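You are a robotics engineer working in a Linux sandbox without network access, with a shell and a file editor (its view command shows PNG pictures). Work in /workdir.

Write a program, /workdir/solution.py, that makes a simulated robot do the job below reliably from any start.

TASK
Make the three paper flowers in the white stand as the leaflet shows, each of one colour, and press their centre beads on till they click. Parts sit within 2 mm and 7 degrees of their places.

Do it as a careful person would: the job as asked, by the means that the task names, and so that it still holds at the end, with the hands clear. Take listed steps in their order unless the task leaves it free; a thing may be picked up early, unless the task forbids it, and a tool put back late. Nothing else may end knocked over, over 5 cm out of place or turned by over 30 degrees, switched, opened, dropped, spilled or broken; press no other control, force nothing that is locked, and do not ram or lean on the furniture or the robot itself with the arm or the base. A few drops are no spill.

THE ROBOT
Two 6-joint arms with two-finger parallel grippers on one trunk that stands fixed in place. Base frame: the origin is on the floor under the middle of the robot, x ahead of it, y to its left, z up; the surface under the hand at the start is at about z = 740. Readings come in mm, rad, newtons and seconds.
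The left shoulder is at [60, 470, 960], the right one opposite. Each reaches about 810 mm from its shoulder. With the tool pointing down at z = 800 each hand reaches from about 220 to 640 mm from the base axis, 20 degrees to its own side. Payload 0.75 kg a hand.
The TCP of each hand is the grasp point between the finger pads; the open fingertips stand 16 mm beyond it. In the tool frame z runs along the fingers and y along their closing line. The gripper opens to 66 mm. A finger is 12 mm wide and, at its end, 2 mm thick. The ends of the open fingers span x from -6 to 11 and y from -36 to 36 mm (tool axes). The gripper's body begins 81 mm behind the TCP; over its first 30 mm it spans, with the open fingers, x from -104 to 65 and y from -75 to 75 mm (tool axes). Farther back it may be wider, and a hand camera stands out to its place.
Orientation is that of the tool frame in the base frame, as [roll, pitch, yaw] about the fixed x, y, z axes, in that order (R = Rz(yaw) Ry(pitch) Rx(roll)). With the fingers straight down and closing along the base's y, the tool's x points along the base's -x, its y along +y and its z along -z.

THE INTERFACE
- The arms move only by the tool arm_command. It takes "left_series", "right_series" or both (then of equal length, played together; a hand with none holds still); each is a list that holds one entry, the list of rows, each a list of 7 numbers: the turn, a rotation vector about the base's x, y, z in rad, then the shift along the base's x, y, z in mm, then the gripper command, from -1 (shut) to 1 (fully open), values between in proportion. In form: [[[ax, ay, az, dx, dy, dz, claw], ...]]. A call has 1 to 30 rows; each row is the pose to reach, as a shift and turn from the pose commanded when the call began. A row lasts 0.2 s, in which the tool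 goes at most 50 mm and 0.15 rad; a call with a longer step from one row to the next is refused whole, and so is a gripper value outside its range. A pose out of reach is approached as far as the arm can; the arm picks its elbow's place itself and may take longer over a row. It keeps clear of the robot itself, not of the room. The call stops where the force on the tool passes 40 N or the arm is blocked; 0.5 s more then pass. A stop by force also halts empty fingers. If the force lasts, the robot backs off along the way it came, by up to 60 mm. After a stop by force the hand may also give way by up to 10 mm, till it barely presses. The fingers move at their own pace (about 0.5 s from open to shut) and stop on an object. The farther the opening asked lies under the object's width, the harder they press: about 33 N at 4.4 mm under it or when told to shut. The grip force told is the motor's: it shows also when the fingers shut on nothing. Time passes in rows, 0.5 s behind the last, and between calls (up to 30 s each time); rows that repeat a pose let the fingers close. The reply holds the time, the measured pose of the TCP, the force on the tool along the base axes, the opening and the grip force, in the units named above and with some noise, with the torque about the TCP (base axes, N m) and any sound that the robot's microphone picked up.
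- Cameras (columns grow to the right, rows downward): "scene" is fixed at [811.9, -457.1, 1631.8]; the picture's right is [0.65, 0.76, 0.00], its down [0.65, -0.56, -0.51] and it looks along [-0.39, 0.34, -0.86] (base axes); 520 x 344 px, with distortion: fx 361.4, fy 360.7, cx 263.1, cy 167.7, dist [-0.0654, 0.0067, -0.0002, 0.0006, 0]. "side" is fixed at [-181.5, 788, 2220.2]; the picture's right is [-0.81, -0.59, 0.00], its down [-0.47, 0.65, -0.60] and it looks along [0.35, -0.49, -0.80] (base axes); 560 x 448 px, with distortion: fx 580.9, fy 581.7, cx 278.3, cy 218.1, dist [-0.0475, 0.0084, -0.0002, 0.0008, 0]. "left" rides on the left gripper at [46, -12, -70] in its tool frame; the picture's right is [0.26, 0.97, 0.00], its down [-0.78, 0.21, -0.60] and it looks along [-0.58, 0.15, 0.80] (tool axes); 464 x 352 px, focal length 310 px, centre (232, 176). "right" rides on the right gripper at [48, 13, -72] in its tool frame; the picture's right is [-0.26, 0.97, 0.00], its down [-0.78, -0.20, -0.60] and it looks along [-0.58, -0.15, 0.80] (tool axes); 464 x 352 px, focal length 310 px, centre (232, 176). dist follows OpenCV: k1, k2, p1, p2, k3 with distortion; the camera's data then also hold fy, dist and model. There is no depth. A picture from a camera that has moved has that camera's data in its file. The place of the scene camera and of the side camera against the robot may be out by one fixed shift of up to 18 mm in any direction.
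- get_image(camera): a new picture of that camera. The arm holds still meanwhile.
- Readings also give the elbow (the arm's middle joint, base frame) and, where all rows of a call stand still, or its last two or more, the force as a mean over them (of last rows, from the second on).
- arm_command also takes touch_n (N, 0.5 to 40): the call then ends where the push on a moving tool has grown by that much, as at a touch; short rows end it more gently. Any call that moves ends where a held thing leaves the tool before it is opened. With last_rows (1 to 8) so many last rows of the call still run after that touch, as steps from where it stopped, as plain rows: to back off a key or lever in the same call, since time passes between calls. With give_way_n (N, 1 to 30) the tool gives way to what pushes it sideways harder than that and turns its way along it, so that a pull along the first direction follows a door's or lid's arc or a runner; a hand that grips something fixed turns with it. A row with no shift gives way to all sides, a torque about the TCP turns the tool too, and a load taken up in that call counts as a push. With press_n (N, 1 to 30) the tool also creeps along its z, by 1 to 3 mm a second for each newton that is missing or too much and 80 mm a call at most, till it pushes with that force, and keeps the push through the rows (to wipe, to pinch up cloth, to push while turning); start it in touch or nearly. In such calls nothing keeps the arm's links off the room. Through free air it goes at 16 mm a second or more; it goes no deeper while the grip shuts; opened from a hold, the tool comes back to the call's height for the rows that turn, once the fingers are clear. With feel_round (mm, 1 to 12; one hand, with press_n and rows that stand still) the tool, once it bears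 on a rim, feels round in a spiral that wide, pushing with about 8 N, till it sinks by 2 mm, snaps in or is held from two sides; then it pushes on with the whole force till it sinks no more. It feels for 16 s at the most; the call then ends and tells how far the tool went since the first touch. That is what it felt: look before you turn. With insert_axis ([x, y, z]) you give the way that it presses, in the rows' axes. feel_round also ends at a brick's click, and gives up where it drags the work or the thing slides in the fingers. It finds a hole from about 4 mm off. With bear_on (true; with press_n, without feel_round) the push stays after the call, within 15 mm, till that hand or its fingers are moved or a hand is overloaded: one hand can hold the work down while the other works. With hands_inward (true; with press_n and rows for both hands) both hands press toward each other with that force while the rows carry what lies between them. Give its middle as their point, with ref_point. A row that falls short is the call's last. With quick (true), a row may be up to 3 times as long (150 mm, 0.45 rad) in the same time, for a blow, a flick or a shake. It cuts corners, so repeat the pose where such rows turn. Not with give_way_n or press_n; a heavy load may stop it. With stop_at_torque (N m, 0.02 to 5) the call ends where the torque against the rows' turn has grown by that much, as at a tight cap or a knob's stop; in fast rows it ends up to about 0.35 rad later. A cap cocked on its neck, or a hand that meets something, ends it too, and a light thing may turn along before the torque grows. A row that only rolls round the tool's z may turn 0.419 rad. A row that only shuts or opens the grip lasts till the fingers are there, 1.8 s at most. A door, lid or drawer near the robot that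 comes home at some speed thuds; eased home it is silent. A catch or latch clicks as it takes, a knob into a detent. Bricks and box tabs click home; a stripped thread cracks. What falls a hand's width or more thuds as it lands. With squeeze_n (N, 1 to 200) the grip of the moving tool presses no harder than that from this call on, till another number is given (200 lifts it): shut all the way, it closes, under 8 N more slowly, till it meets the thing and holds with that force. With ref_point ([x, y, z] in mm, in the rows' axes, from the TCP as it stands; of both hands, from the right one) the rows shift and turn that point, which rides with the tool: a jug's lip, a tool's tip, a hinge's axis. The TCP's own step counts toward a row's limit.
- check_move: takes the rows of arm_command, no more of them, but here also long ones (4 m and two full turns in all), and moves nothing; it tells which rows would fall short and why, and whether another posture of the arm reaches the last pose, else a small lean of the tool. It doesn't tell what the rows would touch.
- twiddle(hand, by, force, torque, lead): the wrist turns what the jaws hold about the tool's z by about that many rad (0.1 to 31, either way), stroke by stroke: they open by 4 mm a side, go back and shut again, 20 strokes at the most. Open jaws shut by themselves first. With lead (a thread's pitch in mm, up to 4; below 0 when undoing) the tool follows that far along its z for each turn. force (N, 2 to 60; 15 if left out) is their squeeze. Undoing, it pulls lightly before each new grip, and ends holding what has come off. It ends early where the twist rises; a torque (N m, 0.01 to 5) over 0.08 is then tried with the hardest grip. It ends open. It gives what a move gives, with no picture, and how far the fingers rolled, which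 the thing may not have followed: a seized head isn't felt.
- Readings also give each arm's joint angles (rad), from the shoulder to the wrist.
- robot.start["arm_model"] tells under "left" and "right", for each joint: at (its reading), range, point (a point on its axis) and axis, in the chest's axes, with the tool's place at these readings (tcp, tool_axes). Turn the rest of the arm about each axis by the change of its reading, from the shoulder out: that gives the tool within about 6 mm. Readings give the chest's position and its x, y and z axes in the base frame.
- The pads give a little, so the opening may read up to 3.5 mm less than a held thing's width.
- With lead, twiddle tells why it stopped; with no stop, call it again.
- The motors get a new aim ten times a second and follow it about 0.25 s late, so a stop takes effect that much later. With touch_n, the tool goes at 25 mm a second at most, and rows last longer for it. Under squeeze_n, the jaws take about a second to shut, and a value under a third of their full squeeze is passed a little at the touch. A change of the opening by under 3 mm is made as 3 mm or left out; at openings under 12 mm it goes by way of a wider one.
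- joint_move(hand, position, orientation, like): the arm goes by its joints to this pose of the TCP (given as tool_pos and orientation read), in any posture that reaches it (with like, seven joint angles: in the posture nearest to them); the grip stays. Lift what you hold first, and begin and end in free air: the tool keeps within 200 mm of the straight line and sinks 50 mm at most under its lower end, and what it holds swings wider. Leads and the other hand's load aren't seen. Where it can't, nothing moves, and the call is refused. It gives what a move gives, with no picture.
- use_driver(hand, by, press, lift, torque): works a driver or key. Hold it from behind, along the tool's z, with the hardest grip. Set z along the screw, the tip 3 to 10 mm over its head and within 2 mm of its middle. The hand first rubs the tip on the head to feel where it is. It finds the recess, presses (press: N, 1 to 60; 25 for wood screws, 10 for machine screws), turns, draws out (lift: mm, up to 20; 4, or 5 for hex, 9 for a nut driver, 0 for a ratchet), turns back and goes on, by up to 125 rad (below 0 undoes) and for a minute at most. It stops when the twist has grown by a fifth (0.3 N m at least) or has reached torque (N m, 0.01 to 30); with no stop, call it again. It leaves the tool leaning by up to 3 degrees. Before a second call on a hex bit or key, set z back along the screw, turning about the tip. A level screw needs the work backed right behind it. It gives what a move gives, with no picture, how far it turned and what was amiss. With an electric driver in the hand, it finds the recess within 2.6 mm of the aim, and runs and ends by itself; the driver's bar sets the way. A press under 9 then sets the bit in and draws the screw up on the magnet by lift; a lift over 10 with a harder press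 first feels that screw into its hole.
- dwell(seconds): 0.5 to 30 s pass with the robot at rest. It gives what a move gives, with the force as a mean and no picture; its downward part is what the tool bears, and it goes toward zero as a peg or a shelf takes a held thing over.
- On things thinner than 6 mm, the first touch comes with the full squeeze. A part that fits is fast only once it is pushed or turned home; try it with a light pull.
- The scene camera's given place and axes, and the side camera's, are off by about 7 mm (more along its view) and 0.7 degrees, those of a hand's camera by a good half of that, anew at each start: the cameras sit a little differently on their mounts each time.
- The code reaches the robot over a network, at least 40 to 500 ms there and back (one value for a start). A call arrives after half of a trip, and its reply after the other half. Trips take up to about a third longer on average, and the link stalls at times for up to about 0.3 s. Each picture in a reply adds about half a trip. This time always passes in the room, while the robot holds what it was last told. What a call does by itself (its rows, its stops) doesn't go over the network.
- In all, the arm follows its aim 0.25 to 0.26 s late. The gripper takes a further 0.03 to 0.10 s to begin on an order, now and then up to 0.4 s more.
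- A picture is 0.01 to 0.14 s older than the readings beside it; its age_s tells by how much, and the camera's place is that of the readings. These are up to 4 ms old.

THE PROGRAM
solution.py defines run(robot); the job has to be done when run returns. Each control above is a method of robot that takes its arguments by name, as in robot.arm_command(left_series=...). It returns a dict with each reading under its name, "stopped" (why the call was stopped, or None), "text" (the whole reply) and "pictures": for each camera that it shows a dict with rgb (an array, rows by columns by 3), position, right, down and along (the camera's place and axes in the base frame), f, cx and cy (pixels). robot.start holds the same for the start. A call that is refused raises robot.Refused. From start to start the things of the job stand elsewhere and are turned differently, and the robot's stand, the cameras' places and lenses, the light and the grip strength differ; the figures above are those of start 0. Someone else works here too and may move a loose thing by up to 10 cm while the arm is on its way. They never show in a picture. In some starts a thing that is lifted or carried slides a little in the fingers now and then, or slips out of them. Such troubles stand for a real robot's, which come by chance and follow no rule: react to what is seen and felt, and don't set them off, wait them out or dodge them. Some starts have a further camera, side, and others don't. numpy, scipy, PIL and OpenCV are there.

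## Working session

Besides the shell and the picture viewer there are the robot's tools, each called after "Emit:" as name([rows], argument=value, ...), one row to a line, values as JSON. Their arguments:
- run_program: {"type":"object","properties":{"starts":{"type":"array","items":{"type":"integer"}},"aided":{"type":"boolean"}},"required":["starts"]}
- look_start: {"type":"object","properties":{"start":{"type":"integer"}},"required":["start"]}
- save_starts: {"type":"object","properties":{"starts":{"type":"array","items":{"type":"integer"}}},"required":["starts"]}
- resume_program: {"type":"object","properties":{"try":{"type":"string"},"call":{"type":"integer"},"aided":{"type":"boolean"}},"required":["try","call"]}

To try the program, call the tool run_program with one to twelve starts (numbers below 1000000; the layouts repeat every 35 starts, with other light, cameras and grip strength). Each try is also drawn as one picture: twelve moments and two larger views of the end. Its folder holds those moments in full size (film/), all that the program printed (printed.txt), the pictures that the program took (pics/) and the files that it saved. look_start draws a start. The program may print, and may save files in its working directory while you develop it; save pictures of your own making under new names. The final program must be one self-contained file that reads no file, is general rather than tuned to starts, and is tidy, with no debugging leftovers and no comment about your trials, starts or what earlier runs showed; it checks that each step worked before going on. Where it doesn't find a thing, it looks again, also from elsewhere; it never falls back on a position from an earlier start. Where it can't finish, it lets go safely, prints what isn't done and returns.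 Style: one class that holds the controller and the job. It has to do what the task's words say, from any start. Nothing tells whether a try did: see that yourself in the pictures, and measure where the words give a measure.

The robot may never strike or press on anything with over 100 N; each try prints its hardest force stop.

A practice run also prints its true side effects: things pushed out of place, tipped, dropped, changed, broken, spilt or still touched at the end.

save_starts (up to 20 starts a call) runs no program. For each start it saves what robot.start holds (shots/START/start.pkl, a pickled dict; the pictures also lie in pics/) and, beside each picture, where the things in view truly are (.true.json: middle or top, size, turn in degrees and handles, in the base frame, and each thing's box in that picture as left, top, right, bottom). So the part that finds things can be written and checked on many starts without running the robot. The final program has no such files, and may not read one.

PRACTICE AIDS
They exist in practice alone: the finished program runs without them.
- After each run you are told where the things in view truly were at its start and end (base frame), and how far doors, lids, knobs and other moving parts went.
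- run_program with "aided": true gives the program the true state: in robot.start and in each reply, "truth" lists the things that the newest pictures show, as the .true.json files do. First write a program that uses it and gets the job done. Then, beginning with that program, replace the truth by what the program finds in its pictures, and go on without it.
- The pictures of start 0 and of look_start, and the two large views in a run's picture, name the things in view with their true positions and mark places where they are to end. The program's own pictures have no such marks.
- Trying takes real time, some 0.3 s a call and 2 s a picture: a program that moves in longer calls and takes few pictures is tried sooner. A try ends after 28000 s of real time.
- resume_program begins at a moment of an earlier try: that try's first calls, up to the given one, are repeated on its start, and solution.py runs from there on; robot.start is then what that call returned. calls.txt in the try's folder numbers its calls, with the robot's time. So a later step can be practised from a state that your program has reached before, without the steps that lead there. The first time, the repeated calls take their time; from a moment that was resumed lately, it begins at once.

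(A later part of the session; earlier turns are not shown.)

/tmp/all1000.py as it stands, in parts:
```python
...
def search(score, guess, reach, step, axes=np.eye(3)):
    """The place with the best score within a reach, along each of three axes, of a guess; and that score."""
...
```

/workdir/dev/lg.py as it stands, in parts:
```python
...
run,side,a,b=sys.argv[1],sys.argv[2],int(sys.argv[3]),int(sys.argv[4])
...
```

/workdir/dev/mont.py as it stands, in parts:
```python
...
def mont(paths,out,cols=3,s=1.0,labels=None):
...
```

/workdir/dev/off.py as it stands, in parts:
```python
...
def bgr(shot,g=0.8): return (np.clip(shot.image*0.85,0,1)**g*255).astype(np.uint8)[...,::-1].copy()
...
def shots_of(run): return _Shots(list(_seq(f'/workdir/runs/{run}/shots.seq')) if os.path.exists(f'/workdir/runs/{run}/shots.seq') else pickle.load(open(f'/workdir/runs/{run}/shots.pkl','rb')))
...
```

```bash
cd /workdir; awk '/^== call/{n=$3} n>=690' runs/037_start197/trace.txt | grep -v -E "^   pic|^  lowered|^travel|^load|^press [0-9]+ False" | cut -c1-150 | head -150
```

```text
== call 702 t 1324 bead pink
bead pink [-1.5 -1.7  0. ] miss 0.06 False
bloom pink [-0.4 -0.  -0.4] spin -0.1 miss 0.03
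straddle left [558.6, 30.7, 897.9] tilt 29.0 az -45 yaw -135.0 [0.3 0.9 0. ] miss 0.11 10.5
touch [-0.4 -0.3 -0.8] 10.5
  [715] heard: snap
press 15 True [ 1.5  1.5 -2. ] 11.5 [-5.7, 5.1, 15.5]
eased [-0.8  0.7 -1.1]
== call 719 t 1349 bead pink
bead pink [-2.6 -3.   0. ] miss 0.14 True
bloom pink [-0.1 -0.2 -1.4] spin -0.3 miss 0.04
implausible lead left [ -4.  14. -11.  -2.  12.  -0.] [[-5.  7.  5. -5. -4. -6.]
 [ 4. 36. 25. -0.  2.  5.]]
rim [ 3.  22.7] 2.0
rim [ 4.8 31.4] 11.9
rim [ 3.5 32.4] 10.0
rim [ 3.6 30.7] 12.5
stand [504.0, -16.0, 787.0] tilt 0.0 az 0 yaw 32.0 False
== call 730 t 1368 bead purple
loose brown [ 720. -310.] 745.0 bead 0.026 [721.1, -308.9, 740.5] tilt 3.9 az -164 yaw -0.1
== call 735 t 1381 bead purple
plan bead right cost 1.4 take 0.5 grasp 0 direct
check bead [720.5, -309.1, 740.0] tilt 0.0 az 0 yaw -0.1 -> [720.4, -308.9, 740.0] tilt 0.0 az 0 yaw -0.1 0.004
shut bead right 14.0 miss [-0.6  0.6 -0.4] [711.0, -308.9, 762.4] tilt 30.0 az -0 yaw -0.1
== call 744 t 1398 bead purple
pin score 0.99
sight [-0.5  0.9  0. ]
depth 0.6
Trouble: the bead sits badly in the fingers.
== call 748 t 1406 bead purple
put down [272.0, -116.0, 740.0] tilt 0.0 az 0 yaw 0.0 [277.4, -106.8, 762.0] tilt 17.4 az -120 yaw -120.0 6.8
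== call 757 t 1440 bead purple
loose brown [ 274. -114.] 745.0 bead 0.076 [273.7, -114.3, 740.3] tilt 2.1 az 51 yaw -0.0
== call 761 t 1447 bead purple
plan bead right cost 0.9 take 0.1 grasp 0 direct
check bead [273.9, -114.1, 740.0] tilt 0.0 az 0 yaw -0.0 -> [274.0, -114.1, 740.0] tilt 0.0 az 0 yaw -0.0 0.03
shut bead right 14.3 miss [ 0.  -0.2 -0.8] [283.0, -116.5, 762.4] tilt 30.0 az 165 yaw 165.0
== call 769 t 1461 bead purple
pin score 0.99
sight [ 0.5 -1.   0. ]
depth 4.2
== call 790 t 1499 bead purple
bead purple [-0.2  0.4 -0. ] miss 0.16 False
bloom purple [ 0.8  0.4 -0.8] spin 0.0 miss 0.04
straddle right [443.5, -56.2, 902.1] tilt 0.0 az 0 yaw 75.0 [-0.3 -0.7 -0. ] miss 0.14 7.5
touch [-0.6 -1.1 -1.1] 7.3
  [805] heard: snap
press 21 True [ 1.7 -0.7 -2.1] 7.7 [1.3, 1.6, 17.4]
eased [ 0.  -0.4 -1.1]
== call 809 t 1524 bead purple
bead purple [-0.  -0.5 -0. ] miss 0.16 True
bloom purple [ 0.7  0.5 -1.4] spin -0.1 miss 0.04
== call 810 t 1524 bead yellow
plan bead right cost 8.9 take 0.2 grasp 21 relay
check bead [424.3, -225.8, 755.5] tilt 90.0 az 118 yaw 118.4 -> [424.0, -226.0, 755.5] tilt 90.0 az 118 yaw 118.4 0.011
shut bead right 14.0 miss [0.8 0.2 0.5] [415.9, -210.9, 765.9] tilt 32.0 az -62 yaw -61.6
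== call 820 t 1552 bead yellow
put down [344.0, -80.0, 740.0] tilt 0.0 az 0 yaw 0.0 [336.0, -75.2, 763.0] tilt 45.7 az -30 yaw 150.0 6.9
== call 828 t 1568 bead yellow
loose brown [342. -78.] 745.0 bead 0.066 [342.1, -77.2, 740.2] tilt 1.4 az -18 yaw 0.0
== call 834 t 1584 bead yellow
plan bead right cost 1.0 take 0.1 grasp 0 direct
check bead [342.3, -77.2, 740.0] tilt 0.0 az 0 yaw 0.0 -> [342.5, -76.9, 740.0] tilt 0.0 az 0 yaw 0.0 0.042
ease 31.5
shut bead right 14.0 miss [0.6 0.9 1.1] [335.9, -70.3, 762.4] tilt 30.0 az -45 yaw -45.0
== call 847 t 1615 bead yellow
pin score 0.92
sight [-0.9  1.   0. ]
depth 5.9
== call 865 t 1639 bead yellow
bead yellow [ 0.6 -0.3  0. ] miss 0.06 False
bloom yellow [ 0.8 -0.4 -0.3] spin 0.2 miss 0.03
straddle right [495.8, -18.2, 917.9] tilt 20.0 az 45 yaw -45.0 [-0.2  1.8  0. ] miss 0.23 9.6
touch [ 0.5 -0.6 -0.8] 9.1
  [883] heard: snap
press 24 True [-0.9 -1.3 -2.3] 10.1 [1.1, 1.2, 21.4]
eased [-1.3 -0.8 -1.2]
== call 887 t 1674 bead yellow
bead yellow [3.6 6.2 0. ] miss 0.22 True
bloom yellow [ 0.4 -0.5 -1.1] spin 0.0 miss 0.05
rim [25.6  5. ] 11.7
rim [11.3 32.9] 12.2
stand [504.9, -14.7, 787.0] tilt 0.0 az 0 yaw 32.0 True
straddle right [504.6, -17.2, 916.6] tilt 20.0 az 45 yaw 135.0 [ 1.1 -2.5 -0. ] miss 0.07 9.6
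touch [-0.3 -1.2 -1.1] 10.1
== call 911 t 1716 bead yellow
bead yellow [3.3 4.7 0. ] miss 0.10 True
bloom yellow [-0.6  0.8  0.3] spin -0.3 miss 0.04
rim [27.8  4.4] 3.9
rim [11.9 32.7] 12.0
stand [504.9, -15.2, 787.0] tilt 0.0 az 0 yaw 32.0 True
straddle right [505.3, -17.9, 916.6] tilt 20.0 az 45 yaw 135.0 [ 0.1 -0.5 -0. ] miss 0.07 9.6
touch [0.4 0.3 1.7] 10.1
== call 935 t 1765 bead yellow
bead yellow [3.7 5.1 0. ] miss 0.09 True
bloom yellow [-0.5  0.9  0.3] spin -0.4 miss 0.03
rim [27.4  4.2] 3.9
rim [11.9 32.7] 12.1
stand [504.8, -14.5, 787.0] tilt 0.0 az 0 yaw 32.1 True
implausible lead right [ -5.  -7.  48.   4. -12.  -6.] [[-5.  7. 11. -1. -4. -5.]
 [ 3. 38. 30.  3.  2.  3.]]
straddle right [505.7, -18.0, 916.6] tilt 20.0 az 45 yaw 135.0 [-0.   0.1  0. ] miss 0.08 9.6
touch [-0.3  0.3 -1.2] 10.1
== call 961 t 1817 bead yellow
bead yellow [3.6 4.8 0. ] miss 0.10 True
bloom yellow [-0.5  0.6 -0.1] spin -0.5 miss 0.04
rim [27.5  4.2] 3.9
rim [11.8 32.7] 12.0
stand [504.6, -15.0, 787.0] tilt 0.0 az 0 yaw 32.1 True
straddle right [505.5, -17.6, 916.6] tilt 20.0 az 45 yaw 135.0 [0.2 0.  0. ] miss 0.07 9.6
touch [ 0.5  0.6 -0.8] 10.1
== call 984 t 1862 bead yellow
bead yellow [3.9 5.3 0. ] miss 0.08 True
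bloom yellow [-0.7  0.9  0.6] spin -0.4 miss 0.04
rim [27.7  4.2] 3.9
rim [11.8 32.8] 12.0
stand [504.9, -14.5, 787.0] tilt 0.0 az 0 yaw 32.1 True
straddle right [505.7, -17.6, 916.6] tilt 20.0 az 45 yaw 135.0 [ 0.2 -0.1  0. ] miss 0.07 9.6
touch [ 0.3  0.2 -1.3] 10.1
== call 1007 t 1908 bead yellow
bead yellow [4.1 3.9 0. ] miss 0.08 True
bloom yellow [-0.7  0.6  0.4] spin -0.4 miss 0.04
rim [27.6  4.3] 3.6
rim [11.7 32.9] 12.0
stand [504.9, -14.7, 787.0] tilt 0.0 az 0 yaw 32.1 True
straddle right [506.1, -18.5, 916.6] tilt 20.0 az 45 yaw 135.0 [-0.1  0.2  0. ] miss 0.08 9.6
touch [-0.8  0.  -0.6] 10.1
== call 1030 t 1953 bead yellow
bead yellow [ 4.   4.3 -0. ] miss 0.09 True
bloom yellow [-0.8  0.6  0.4] spin -0.3 miss 0.04
rim [27.3  4.2] 3.9
rim [11.5 32.9] 12.0
stand [504.9, -14.7, 787.0] tilt 0.0 az 0 yaw 32.1 True
straddle right [506.0, -18.3, 916.6] tilt 20.0 az 45 yaw 135.0 [ 0.1 -0.   0. ] miss 0.06 9.6
touch [-0.5 -1.  -0.6] 10.1
== call 1051 t 1995 bead yellow
bead yellow [4.1 4.2 0. ] miss 0.09 True
bloom yellow [-0.8  0.6  0.5] spin -0.3 miss 0.04
rim [26.3  4.2] 3.7
rim [11.1 32.9] 12.3
stand [505.2, -14.4, 787.0] tilt 0.0 az 0 yaw 32.1 True
straddle right [506.2, -18.4, 916.6] tilt 20.0 az 45 yaw 135.0 [ 0.1 -0.1  0. ] miss 0.07 9.6
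touch [ 0.1  0.1 -1.1] 10.1
== call 1073 t 2040 bead yellow
bead yellow [3.9 3.9 0. ] miss 0.08 True
bloom yellow [-1.   0.4  0.6] spin -0.4 miss 0.04
rim [27.5  4.5] 3.2
rim [11.4 32.9] 12.0
stand [504.8, -14.9, 787.0] tilt 0.0 az 0 yaw 32.0 True
straddle right [506.3, -18.4, 916.6] tilt 20.0 az 45 yaw 135.0 [ 0.   0.1 -0. ] miss 0.07 9.6
```

```bash
cd /workdir; awk '/^== call/{n=$3} n>=255 && n<300' runs/037_start203/trace.txt | grep -v -E "^   pic|^  lowered|^travel" | cut -c1-170 | head -40; grep -E "^(loose green|shaded)" runs/037_start203/trace.txt | head -6; grep "^== call" runs/037_start198/trace.txt | awk '{printf "%s:%s:%s ", $3,$5,$6}'
```

```text
== call 263 t 537 collar purple
pin score 1.0
lean purple [-0.6  0.3  0. ]
petals collar green spin -0.1 plain 0.82 True
== call 264 t 537 collar yellow
plan collar right cost 1.0 take 0.7 grasp 4 direct
check collar [629.1, -93.6, 740.0] tilt 0.0 az 0 yaw 23.5 -> [629.1, -92.6, 740.0] tilt 0.0 az 0 yaw 16.3 1.006
Trouble: the collar isn't where it was.
== call 267 t 544 collar yellow
loose green [658. -30.] 745.0 collar 0.082 [660.6, -27.9, 742.7] tilt 3.3 az -98 yaw 16.1
loose green [658. -32.] 745.0 collar 0.093 [661.7, -26.8, 741.2] tilt 4.2 az -98 yaw 16.1
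== call 277 t 574 collar yellow
Trouble: no grasp is found for a green collar.
== call 278 t 582 collar yellow
loose green [660. -28.] 745.0 collar 0.045 [661.6, -26.5, 741.7] tilt 2.1 az -105 yaw 15.5
== call 284 t 598 collar yellow
Trouble: there is no way to push the collar free.
== call 285 t 602 collar yellow
loose green [660. -28.] 745.0 collar 0.041 [661.4, -26.9, 742.9] tilt 0.8 az -92 yaw 15.5
== call 293 t 628 collar yellow
Trouble: no grasp is found for a green collar.
== call 294 t 632 collar yellow
loose green [660. -28.] 745.0 collar 0.045 [661.8, -26.5, 741.6] tilt 1.9 az -108 yaw 15.5
loose green [540. -86.] 745.0 collar 0.056 [542.0, -85.1, 740.2] tilt 2.4 az -150 yaw -5.0
loose green [ 436. -104.] 745.0 collar 0.057 [437.3, -101.8, 740.6] tilt 2.3 az 68 yaw 38.7
loose green [626. -96.] 745.0 collar 0.057 [629.2, -93.1, 739.4] tilt 3.8 az -114 yaw 23.5
loose green [658. -30.] 745.0 collar 0.082 [660.6, -27.9, 742.7] tilt 3.3 az -98 yaw 16.1
loose green [658. -32.] 745.0 collar 0.093 [661.7, -26.8, 741.2] tilt 4.2 az -98 yaw 16.1
loose green [660. -28.] 745.0 collar 0.045 [661.6, -26.5, 741.7] tilt 2.1 az -105 yaw 15.5
45:85:card 53:132:card 65:162:card 104:226:stem 113:249:stem 138:305:stem 139:305:stem 148:328:stem 165:360:stem 166:360:stem 178:389:stem 198:429:stem 199:429:collar 208:455:collar 213:467:collar 218:484:collar 225:505:collar 234:533:collar 238:542:collar 246:564:collar 250:573:collar 258:601:collar 267:630:collar 274:652:collar 305:716:collar 306:716:collar 314:735:collar 347:809:collar 348:809:collar 360:838:collar 382:876:collar 383:876:large 393:899:large 420:958:large 421:958:large 429:976:large 452:1022:large 453:1022:large 462:1039:large 486:1091:large 487:1091:middle 495:1107:middle 520:1154:middle 521:1154:middle 531:1178:middle 563:1244:middle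 564:1244:middle 572:1261:middle 593:1307:middle 594:1307:small 605:1337:small 609:1346:small 615:1372:small 623:1386:small 644:1432:small 645:1432:small 657:1461:small 677:1504:small 678:1504:small 686:1522:small 714:1577:small 715:1577:bead 720:1589:bead 725:1602:bead 737:1637:bead 745:1654:bead 751:1665:bead 762:1693:bead 784:1744:bead 804:1784:bead 805:1784:bead 812:1806:bead 824:1839:bead 839:1866:bead 859:1906:bead 882:1959:bead 905:2015:bead 906:2015:bead 921:2062:bead 927:2077:bead 931:2082:bead 940:2104:bead 947:2121:bead 951:2126:bead 960:2147:bead 967:2163:bead 971:2171:bead 980:2192:bead 999:2228:bead 1019:2268:bead 1043:2321:bead 1067:2376:bead 1092:2435:bead 1093:2435:bead 1096:2445:bead 1107:2470:bead 
```

```bash
cd /workdir; for d in runs/03[2-7]_start*; do l=$(grep -E "^bead .* True" $d/trace.txt 2>/dev/null | python3 -c "
import sys,re,math
o=[]
for l in sys.stdin:
    c=l.split()[1]; v=[float(x) for x in re.search(r'\[(.*?)\]',l).group(1).split()]; m=float(l.split()[-2])
    if m<0.25: o.append((c[:2],v[0],v[1]))
s=''
for i,(c,x,y) in enumerate(o):
    if math.hypot(x,y)>3 or (i and o[i-1][0]==c and math.hypot(*o[i-1][1:])>3): s+='%s(%.0f,%.0f) '%(c,x,y)
print(s[:230])"); [ -n "$l" ] && echo "$(basename $d): $l"; done; cat dev/lg.py | head -30; python3 dev/lg.py 037_start197 right 945 961 2>&1 | cut -c1-200 | head -30
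```

```text
033_start67: pu(-4,-5) pi(1,3) pi(-2,2) 
033_start83: ye(-4,-3) ye(0,-0) 
036_start181: pu(-2,-3) 
036_start182: pu(-2,-3) 
037_start193: pi(-4,-4) ye(5,4) ye(0,6) ye(-1,7) ye(-0,7) ye(-1,7) ye(1,4) ye(-2,8) ye(-2,7) ye(-2,-2) ye(-7,4) ye(-3,6) ye(-2,6) ye(-2,8) ye(2,1) pu(-3,-2) pu(1,-3) ye(3,3) ye(-4,-1) ye(-1,7) ye(-2,7) ye(5,-4) ye(-1,6) ye(-0,6) ye(-1,8) ye(-0,
037_start196: pi(1,3) 
037_start197: pi(-3,-3) ye(4,6) ye(3,5) ye(4,5) ye(4,5) ye(4,5) ye(4,4) ye(4,4) ye(4,4) ye(4,4) ye(4,4) ye(4,5) ye(4,4) ye(4,4) ye(4,4) ye(4,4) ye(4,4) ye(4,4) 
037_start198: pu(-2,4) pu(-3,2) pu(-2,0) ye(6,2) ye(6,1) ye(6,3) ye(-2,1) pu(-3,1) 
"""lg.py run side from to: the calls"""
exec(open('/workdir/dev/off.py').read())
run,side,a,b=sys.argv[1],sys.argv[2],int(sys.argv[3]),int(sys.argv[4])
L=pickle.load(open(f'/workdir/runs/{run}/log.pkl','rb'))[1]
for i in range(a-1,b):
    n,k,r=L[i]
    if n=='get_image': print(i+1,'pic'); continue
    rows=k.get(side+'_series',[[None]])[0]
    print(i+1,n[:3],len(rows),None if rows[-1] is None else (np.round(rows[-1][3:6],1),round((rows[-1][6]+1)*33,1)),k.get('squeeze_n'),'pos',r[side+'_tool_pos'],'open',r[side+'_grip_width'],'gf',r[side+'_grasp_force'],'F',r[side+'_ft_force'])
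945 arm 21 (array([ 57.8, -40. ,  30.3]), 66.0) None pos [561.8, -119.5, 981.7] open 66.1 gf 0.0 F [1.4, 0.6, 1.6]
946 pic
947 arm 12 (array([-61.4, 105.8, -37.9]), 45.0) None pos [500.2, -19.2, 939.2] open 45.1 gf 0.0 F [-7.2, -8.2, -2.1]
948 joi 1 None None pos [501.1, -18.6, 941.6] open 45.1 gf 0.0 F [1.8, 1.7, 0.1]
949 pic
950 arm 2 (array([0., 0., 0.]), 9.6) 200 pos [501.1, -18.5, 941.8] open 10.1 gf 0.1 F [-2.5, -2.1, -1.1]
951 arm 4 (array([  0.4,   0.5, -17.7]), 9.6) None pos [501.9, -17.4, 928.3] open 10.1 gf 0.0 F [4.1, 3.2, 1.1]
952 arm 2 (array([-0.5,  0. , -0.8]), 9.6) None pos [501.7, -17.8, 926.9] open 10.1 gf 0.1 F [3.8, 4.9, 1.0]
953 arm 3 (array([ 0.5, -0.5, -6.2]), 9.6) None pos [501.7, -17.8, 921.8] open 10.1 gf 0.1 F [3.6, 4.4, 1.8]
954 arm 2 (array([-0.4,  0.1, -0.5]), 9.6) None pos [501.3, -17.8, 919.2] open 10.1 gf 0.1 F [4.8, 4.2, 1.7]
955 arm 15 (array([1.4, 1.4, 0.5]), 9.6) None pos [502.2, -16.9, 923.1] open 10.1 gf 0.1 F [-6.4, -8.2, -1.1]
956 arm 2 (array([-1.8, -1.3,  1.3]), 9.6) None pos [502.0, -17.1, 921.7] open 10.1 gf 0.1 F [5.0, 4.0, 0.9]
957 arm 6 (array([-1.1,  0.1, -4.8]), 9.6) None pos [500.7, -18.2, 913.0] open 10.1 gf 0.0 F [7.5, 6.4, 2.1]
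958 arm 4 (array([-2.8, -3.4,  3.2]), 9.6) None pos [497.3, -21.6, 913.4] open 10.1 gf 0.2 F [6.2, 5.1, 1.6]
959 arm 3 (array([0., 0., 0.]), 17.0) None pos [496.9, -22.0, 913.3] open 17.1 gf 0.1 F [-0.1, 0.8, 0.2]
960 arm 4 (array([-0.9, -1.6,  4.8]), 17.0) None pos [496.3, -22.4, 917.2] open 17.1 gf 0.1 F [5.2, 4.4, 0.4]
961 arm 5 (array([ 1.6,  1.7, 20.6]), 45.0) None pos [495.1, -23.7, 930.6] open 45.1 gf 0.1 F [-1.3, -0.8, -2.2]
```

```bash
cd /workdir; grep -E "pic .* call (7[0-9]|8[0-9]|9[0-9]|1[0-5][0-9]) " runs/037_start199/trace.txt | head -24; cat dev/z7.py
```

```text
   pic 25 call 71 right views_of
   pic 26 call 83 right views_of
   pic 27 call 94 right views_of
   pic 28 call 105 right views_of
   pic 29 call 114 right views_of
   pic 30 call 123 right views_of
   pic 31 call 134 right views_of
   pic 32 call 137 right views_of
   pic 33 call 140 right views_of
   pic 34 call 142 right views_of
   pic 35 call 145 right views_of
   pic 36 call 147 right pick
   pic 37 call 159 right views_of
exec(open('/workdir/dev/off.py').read())
out=[];lab=[]
for a in sys.argv[1].split():
    st,i=a.rsplit(':',1); s=shots_of(st)[int(i)]
    im=bgr(s)
    if len(sys.argv)>4 and s.held: outline(im,s,SHAPES[s.held[0]],s.tool@s.held[2])
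    out.append(im); lab.append(a[-9:])
mont(out,"view/a.png",int(sys.argv[2]),float(sys.argv[3]),lab)
```

```bash
cd /workdir; python3 - <<'E'
exec(open('/workdir/dev/off.py').read())
S=shots_of('037_start199')
out=[];lab=[]
for i in (25,26,30,36,38,39):
    s=S[i]; im=bgr(s); out.append(im); lab.append(str(i))
mont(out,"view/a.png",3,1.25,lab)
E
grep -n "def find_rim" -A38 src/c2_find.py; python3 dev/lg.py 037_start199 right 60 83 | cut -c1-170
```

```text
465:def find_rim(shot, guess):
466-    """The stand's pose, from above and near a guess, by the outer edge of its white rim; or None."""
467-    points = np.r_[box_corners(np.linspace(-96, 96, 33), (-34, 34), [0]), box_corners((-105, 105), np.linspace(-26, 26, 12), [0])]
468-    outward = np.sign(points) * (np.abs(points) > (100, 30, 0))
469-
470-    def strength(inner, outer):
471-        way = unit(outer - inner)
472-        rim = np.minimum(logs_at(shot, inner).mean(-1), logs_at(shot, inner - 2.5 * way).mean(-1) + 0.1)
473-        return 1.5 * (rim - logs_at(shot, outer).mean(-1)) * in_clear(shot, outer + way) * in_clear(shot, inner - 3 * way)
474-
475-    pose, found, x = fit_edges(shot, lambda pose: (apply(pose, points), outward @ pose[:3, :3].T), strength,
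476-                               lambda x: shifted(guess, x[:3]) @ frame(axes=rotation(2, x[3])), (9, 9, 4, 0.1), (16, 8, 3, 2))
477-    sides = found[:66].reshape(-1, 2).sum(0)
478-    print('rim', sides.round(1), found[66:].sum().round(1))  # DEBUG
479-    return pose if sides.min() > 5 and found[66:].sum() > 3 and abs(x[2]) < 10 else None
480-
481-
482-# Bands of a stem's outline as seen from above it: heights, radius, and angles from its right side toward the eye.
483-STEM_OUTLINE = np.concatenate([box_corners(*band) for band in (
484-    (np.linspace(3, 62, 16), [3.5], (0, np.pi)), ([0.4], [3.45], np.linspace(0.12, 0.88, 9) * np.pi),
485-    ([SHOULDER_Z], [6.92], np.linspace(-0.25, 1.25, 32) * np.pi), (np.linspace(105, 124, 10), [2.48], (0, np.pi)),
486-    ([STEM - 0.7], [2.48], np.linspace(1.15, 1.85, 10) * np.pi))])
487-
488-
489-def find_held_stem(shot, guess):
490-    """The pose of a stem that stands in the fingers, near a guess, or None. Its foot may be behind a finger."""
491-    heights, radii, angles = STEM_OUTLINE.T[..., None]
492-    along = guess[:3, 2]
493-    side = unit(np.cross(shot.tool[:3, 1], along))
494-    axes = np.stack([side, np.cross(along, side), along], 1)
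495-    pinch = guess[:3, 3] + along * ((apply(shot.tool, FINGERTIPS - 8 * UP) - guess[:3, 3]) @ along)
496-
497-    def moved(x):
498-        swing = turn(axes[:, :2] @ x[3:])
499-        return frame(pinch + axes @ x[:3] + swing @ (guess[:3, 3] - pinch), swing @ guess[:3, :3])
500-
501-    def outline(pose):
502-        right = unit(np.cross(pose[:3, 2], shot.pose[:3, 3] - pose[:3, 3]))
503-        outward = np.cos(angles) * right + np.sin(angles) * np.cross(right, pose[:3, 2])
60 arm 3 (array([ 4.9, -2.5, -5.9]), 0.0) None pos [509.9, 15.9, 801.6] open 53.5 gf 6.8 F [-5.5, -5.2, 1.5]
61 arm 2 (array([2. , 1.3, 6. ]), 0.0) None pos [511.7, 16.9, 806.6] open 53.5 gf 7.4 F [-6.4, -7.7, 0.4]
62 arm 15 (array([-1.9,  1.7, 10.8]), 0.0) None pos [511.4, 15.4, 803.8] open 53.5 gf 6.8 F [6.1, 8.4, -2.5]
63 arm 2 (array([0.5, 2.3, 0.1]), 0.0) None pos [511.5, 14.8, 804.3] open 53.5 gf 6.5 F [-1.5, -4.1, -1.3]
64 arm 2 (array([ -2.4,  -1.9, -10.7]), 0.0) None pos [513.0, 16.5, 804.1] open 53.5 gf 6.3 F [4.5, 5.4, 0.1]
65 arm 2 (array([ 0.8, -1.2, -0.2]), 0.0) None pos [512.4, 16.3, 801.9] open 53.5 gf 7.0 F [5.2, 6.4, 0.0]
66 arm 15 (array([0.6, 2. , 0.9]), 0.0) None pos [512.3, 15.9, 802.4] open 53.5 gf 7.1 F [-3.9, -4.8, -0.4]
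67 arm 15 (array([ 0.2,  0.1, -2.5]), 0.0) None pos [513.2, 16.9, 804.2] open 53.5 gf 6.7 F [-4.6, -6.6, -0.3]
68 arm 3 (array([0., 0., 0.]), 60.0) 5 pos [512.9, 17.4, 804.4] open 59.4 gf 0.0 F [-4.1, -3.0, 1.2]
69 arm 4 (array([-0.6,  0.2, 30.5]), 60.0) None pos [512.5, 17.3, 823.1] open 59.4 gf 0.1 F [6.9, 7.8, -2.2]
70 arm 6 (array([-51.8, -32.8,  74.1]), 66.0) None pos [466.5, -15.8, 902.3] open 65.5 gf 0.0 F [4.7, 7.0, -1.0]
71 pic
72 arm 21 (array([ 46.7,  34.2, -37.9]), 0.0) None pos [505.4, 20.7, 871.5] open 0.0 gf 12.3 F [-6.8, -7.2, 0.4]
73 arm 21 (array([ 64.4,  11.4, -28. ]), 0.0) None pos [571.1, 36.2, 848.3] open 0.0 gf 11.9 F [1.4, 1.8, 1.6]
74 arm 4 (array([  1. ,   0.5, -32.5]), 0.0) None pos [569.7, 34.3, 809.8] open 0.0 gf 12.1 F [-4.8, -3.7, 2.1]
75 arm 2 (array([0., 0., 0.]), 0.0) 30 pos [569.8, 34.3, 809.9] open 0.0 gf 11.9 F [-5.1, -3.8, 2.2]
76 arm 3 (array([ -2.9,   2. , -18.2]), 0.0) None pos [571.6, 34.5, 799.2] open 0.0 gf 11.8 F [-0.5, -0.1, 2.6]
77 arm 3 (array([ -1.3,  -2.9, -12.1]), 0.0) None pos [573.0, 35.6, 798.8] open 0.0 gf 11.6 F [3.8, 2.2, 6.7]
78 arm 4 (array([ 3.6,  2.3, 27.1]), 0.0) None pos [571.2, 34.6, 799.3] open 0.0 gf 11.8 F [7.4, 5.9, -1.6]
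79 arm 2 (array([-3.1, -0.8, -4.2]), 0.0) None pos [569.4, 33.0, 799.1] open 0.0 gf 11.9 F [7.8, 5.4, -0.4]
80 arm 2 (array([1.6, 0.8, 0.8]), 0.0) None pos [569.5, 32.7, 799.1] open 0.0 gf 11.7 F [-1.1, -1.3, 2.0]
81 arm 4 (array([ 2.7,  1.8, 24.4]), 0.0) None pos [569.1, 32.2, 805.4] open 0.0 gf 12.6 F [1.5, 0.9, -3.1]
82 arm 7 (array([-72.2, -70.3,  78.3]), 66.0) None pos [502.8, -31.6, 904.0] open 66.1 gf 0.0 F [6.4, 5.8, -0.9]
83 pic
```

View /workdir/view/a.png

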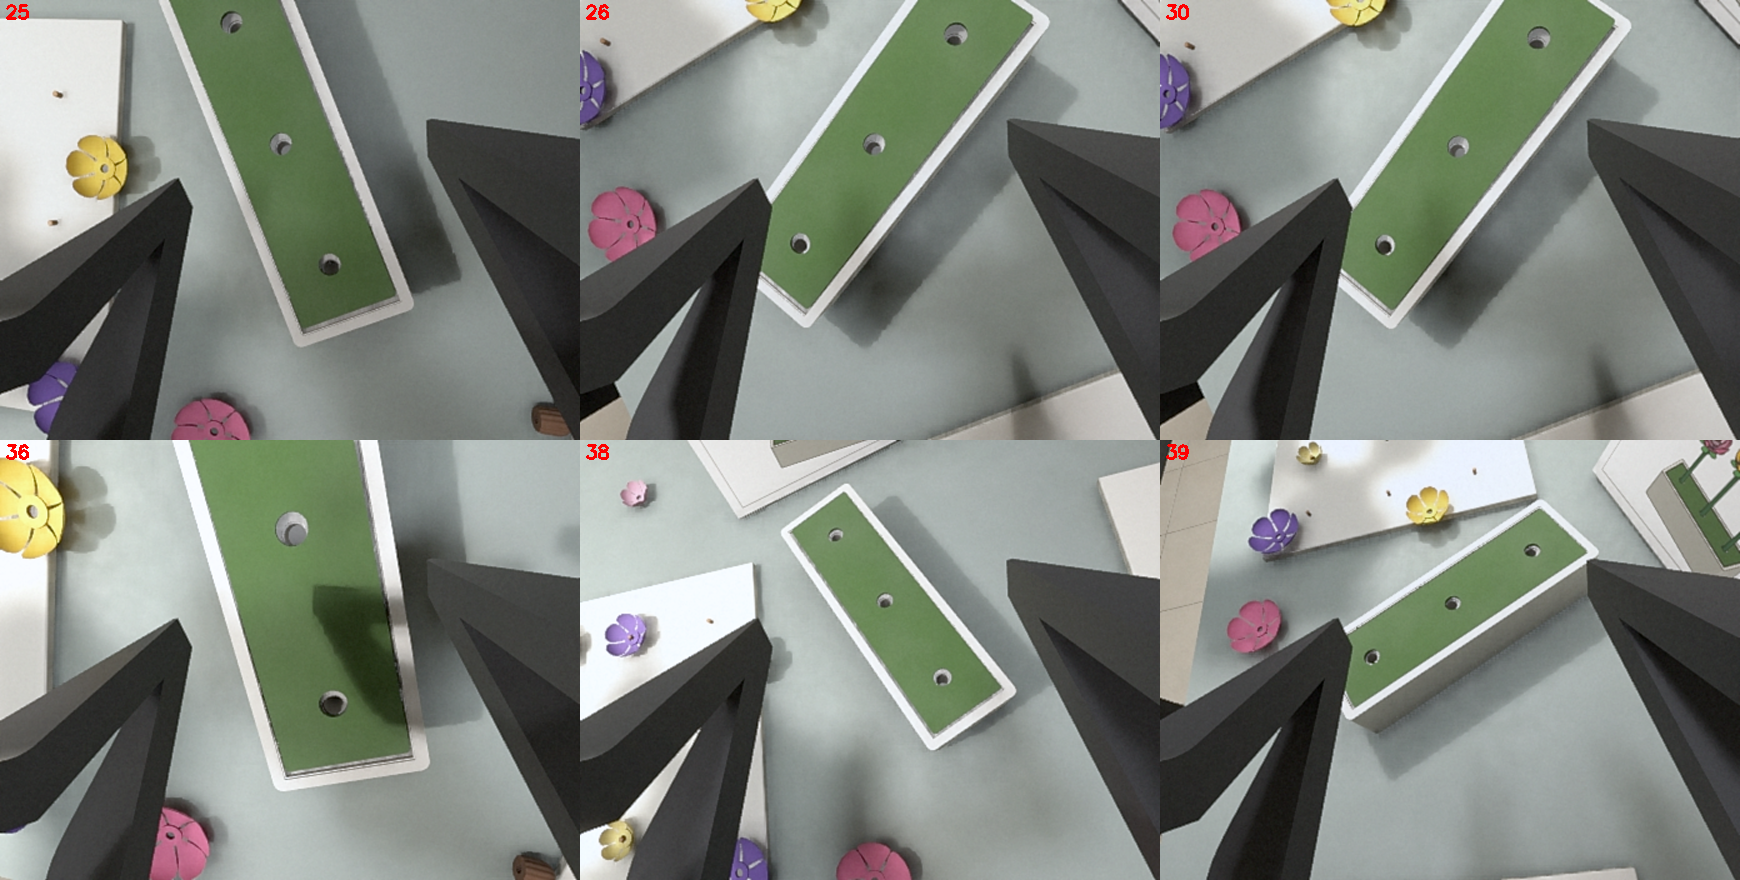

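```bash
cd /workdir; python3 - <<'E'
import glob,re
rows=[]
for f in sorted(glob.glob('runs/03[2-7]_start*/trace.txt')):
    L=open(f).read().split('\n'); gap=None
    for i,l in enumerate(L):
        if l.startswith('straddle'): gap=float(l.split()[-1])
        if l.startswith('eased') and gap:
            p=[x for x in L[i-3:i] if x.startswith('press')]
            if not p: continue
            m=re.match(r'press (\d+) (\w+) \[(.*?)\] (\S+)',p[-1]); e=[float(x) for x in re.search(r'\[(.*?)\]',l).group(1).split()]
            rows.append((round(float(m[4])-gap,1),e[2],float(m[3].split()[2]),m[2],m[1],gap,f[5:17]))
print(len(rows)); 
for r in sorted(rows,key=lambda r:r[1])[:14]: print(r)
print()
for r in sorted(rows)[::-1][:8]: print(r)
E
grep -n -E "^(straddle|touch|eased|bloom purple|bead purple)" runs/036_start191/trace.txt | cut -c1-120 | tail -22; grep -n "def find_bloom" -A22 src/c2_find.py; grep -h -E "^(twist|Trouble: the .* askew)" runs/037*/trace.txt | head
```

```text
99
(2.3, -11.4, -16.4, 'True', '18', 8.5, '036_start191')
(0.0, -10.9, -11.2, 'False', '6', 6.1, '032_start59/')
(0.0, -10.0, -9.5, 'False', '3', 7.0, '032_start59/')
(0.0, -6.0, -5.4, 'False', '3', 6.1, '032_start59/')
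(1.2, -5.3, -6.0, 'True', '15', 6.4, '032_start54/')
(0.9, -4.6, -4.9, 'True', '12', 7.2, '032_start57/')
(0.0, -4.2, -4.8, 'False', '24', 6.5, '032_start56/')
(0.0, -4.1, -8.2, 'False', '9', 6.5, '032_start59/')
(0.6, -3.9, -4.5, 'True', '15', 9.6, '036_start183')
(1.3, -3.8, -5.3, 'True', '21', 7.1, '032_start58/')
(0.2, -3.6, -3.9, 'False', '24', 6.2, '032_start60/')
(1.4, -3.3, -4.3, 'True', '15', 8.5, '033_start83/')
(-0.2, -3.1, -6.6, 'True', '24', 7.5, '036_start180')
(0.1, -2.8, -9.9, 'False', '9', 7.8, '032_start59/')

(2.8, -1.1, -3.0, 'True', '24', 10.5, '033_start67/')
(2.3, -11.4, -16.4, 'True', '18', 8.5, '036_start191')
(2.2, -1.6, -2.6, 'True', '21', 10.5, '033_start73/')
(1.7, -1.4, -3.2, 'True', '27', 10.5, '036_start184')
(1.7, -1.5, -2.6, 'True', '21', 10.5, '036_start190')
(1.7, -2.1, -3.4, 'False', '27', 10.5, '033_start65/')
(1.6, -1.3, -2.7, 'True', '21', 8.5, '037_start203')
(1.6, -2.1, -2.9, 'True', '12', 8.5, '037_start203')
721:straddle left [426.9, 149.2, 902.1] tilt 0.0 az 0 yaw -0.0 [-0.4 -0.1  0. ] miss 0.11 7.5
722:touch [ 0.8 -1.2  0. ] 7.2
733:eased [-0.3 -0.4 -1.3]
784:bead purple [-1.4 -0.8  0. ] miss 0.11 False
785:bloom purple [-0.  -0.9 -0.2] spin -0.1 miss 0.03
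788:straddle right [401.7, 9.3, 901.4] tilt 10.0 az 60 yaw -30.0 [-0.6  2.   0. ] miss 0.13 8.5
789:touch [-0.2  0.6  0.2] 9.1
798:eased [ -3.5   0.2 -11.4]
801:bead purple [-1.3 -0.3  0. ] miss 0.13 True
802:bloom purple [ 0.6 -1.   1.2] spin 12.3 miss 0.08
904:straddle left [416.5, 77.5, 920.1] tilt 0.0 az 0 yaw 30.0 [-0.8 -0.1  0. ] miss 0.10 7.5
905:touch [ 0.3 -0.3 -0.6] 7.3
915:eased [-1.2  1.2 -1.6]
930:bead purple [ 0.8 -1.4  0. ] miss 0.07 True
931:bloom purple [-0.1  0.2 -0.3] spin 12.4 miss 0.08
427:def find_bloom(shot, colour, seat):
428-    """The pose of a flower's large cup, near its seat, by the flower's outline; or None."""
429-    view = without(shot, apply(seat, rings((8.5, 9), (8.5, 28))))
430-    pose, miss = fit(SHAPES["large"], [colour], seat, [view], (4, 12, 0.03, 0.2), (5, 2.5, 0, 0))
431-    print('bloom', colour, (pose - seat)[:3, 3].round(1), 'spin %.1f' % np.degrees(turn_between(seat, pose)[2]), 'miss %.2f' % miss)  # DEBUG
432-    return pose if miss < 0.25 else None
433-
434-
435-def fit_edges(shot, outline, strength, moved, doubts, reaches, start=0.0):
436-    """Moves an outline onto the strongest edges near it, round by round, each with its reach in pixels.
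437-
438-    outline(pose) gives points and their outward ways; strength(inner, outer) rates the edge between points;
439-    moved(x) gives the pose for some offsets, which are expected to stay within their doubts.
440-    Returns the pose, how well each point found its edge (0 to 1), and the offsets.
441-    """
442-    x = np.zeros(len(doubts)) + start
443-    for reach in reaches:
444-        points, outward = outline(moved(x))
445-        slopes = project(shot, points + 0.5 * outward) - project(shot, points - 0.5 * outward)
446-        pixel = (outward / length(slopes)[:, None])[:, None]
447-        steps = np.arange(-reach, reach + 0.01, 0.1)
448-        lines = points[:, None] + steps[:, None] * pixel
449-        strengths = strength(lines - 1.3 * pixel, lines + 1.3 * pixel)
```

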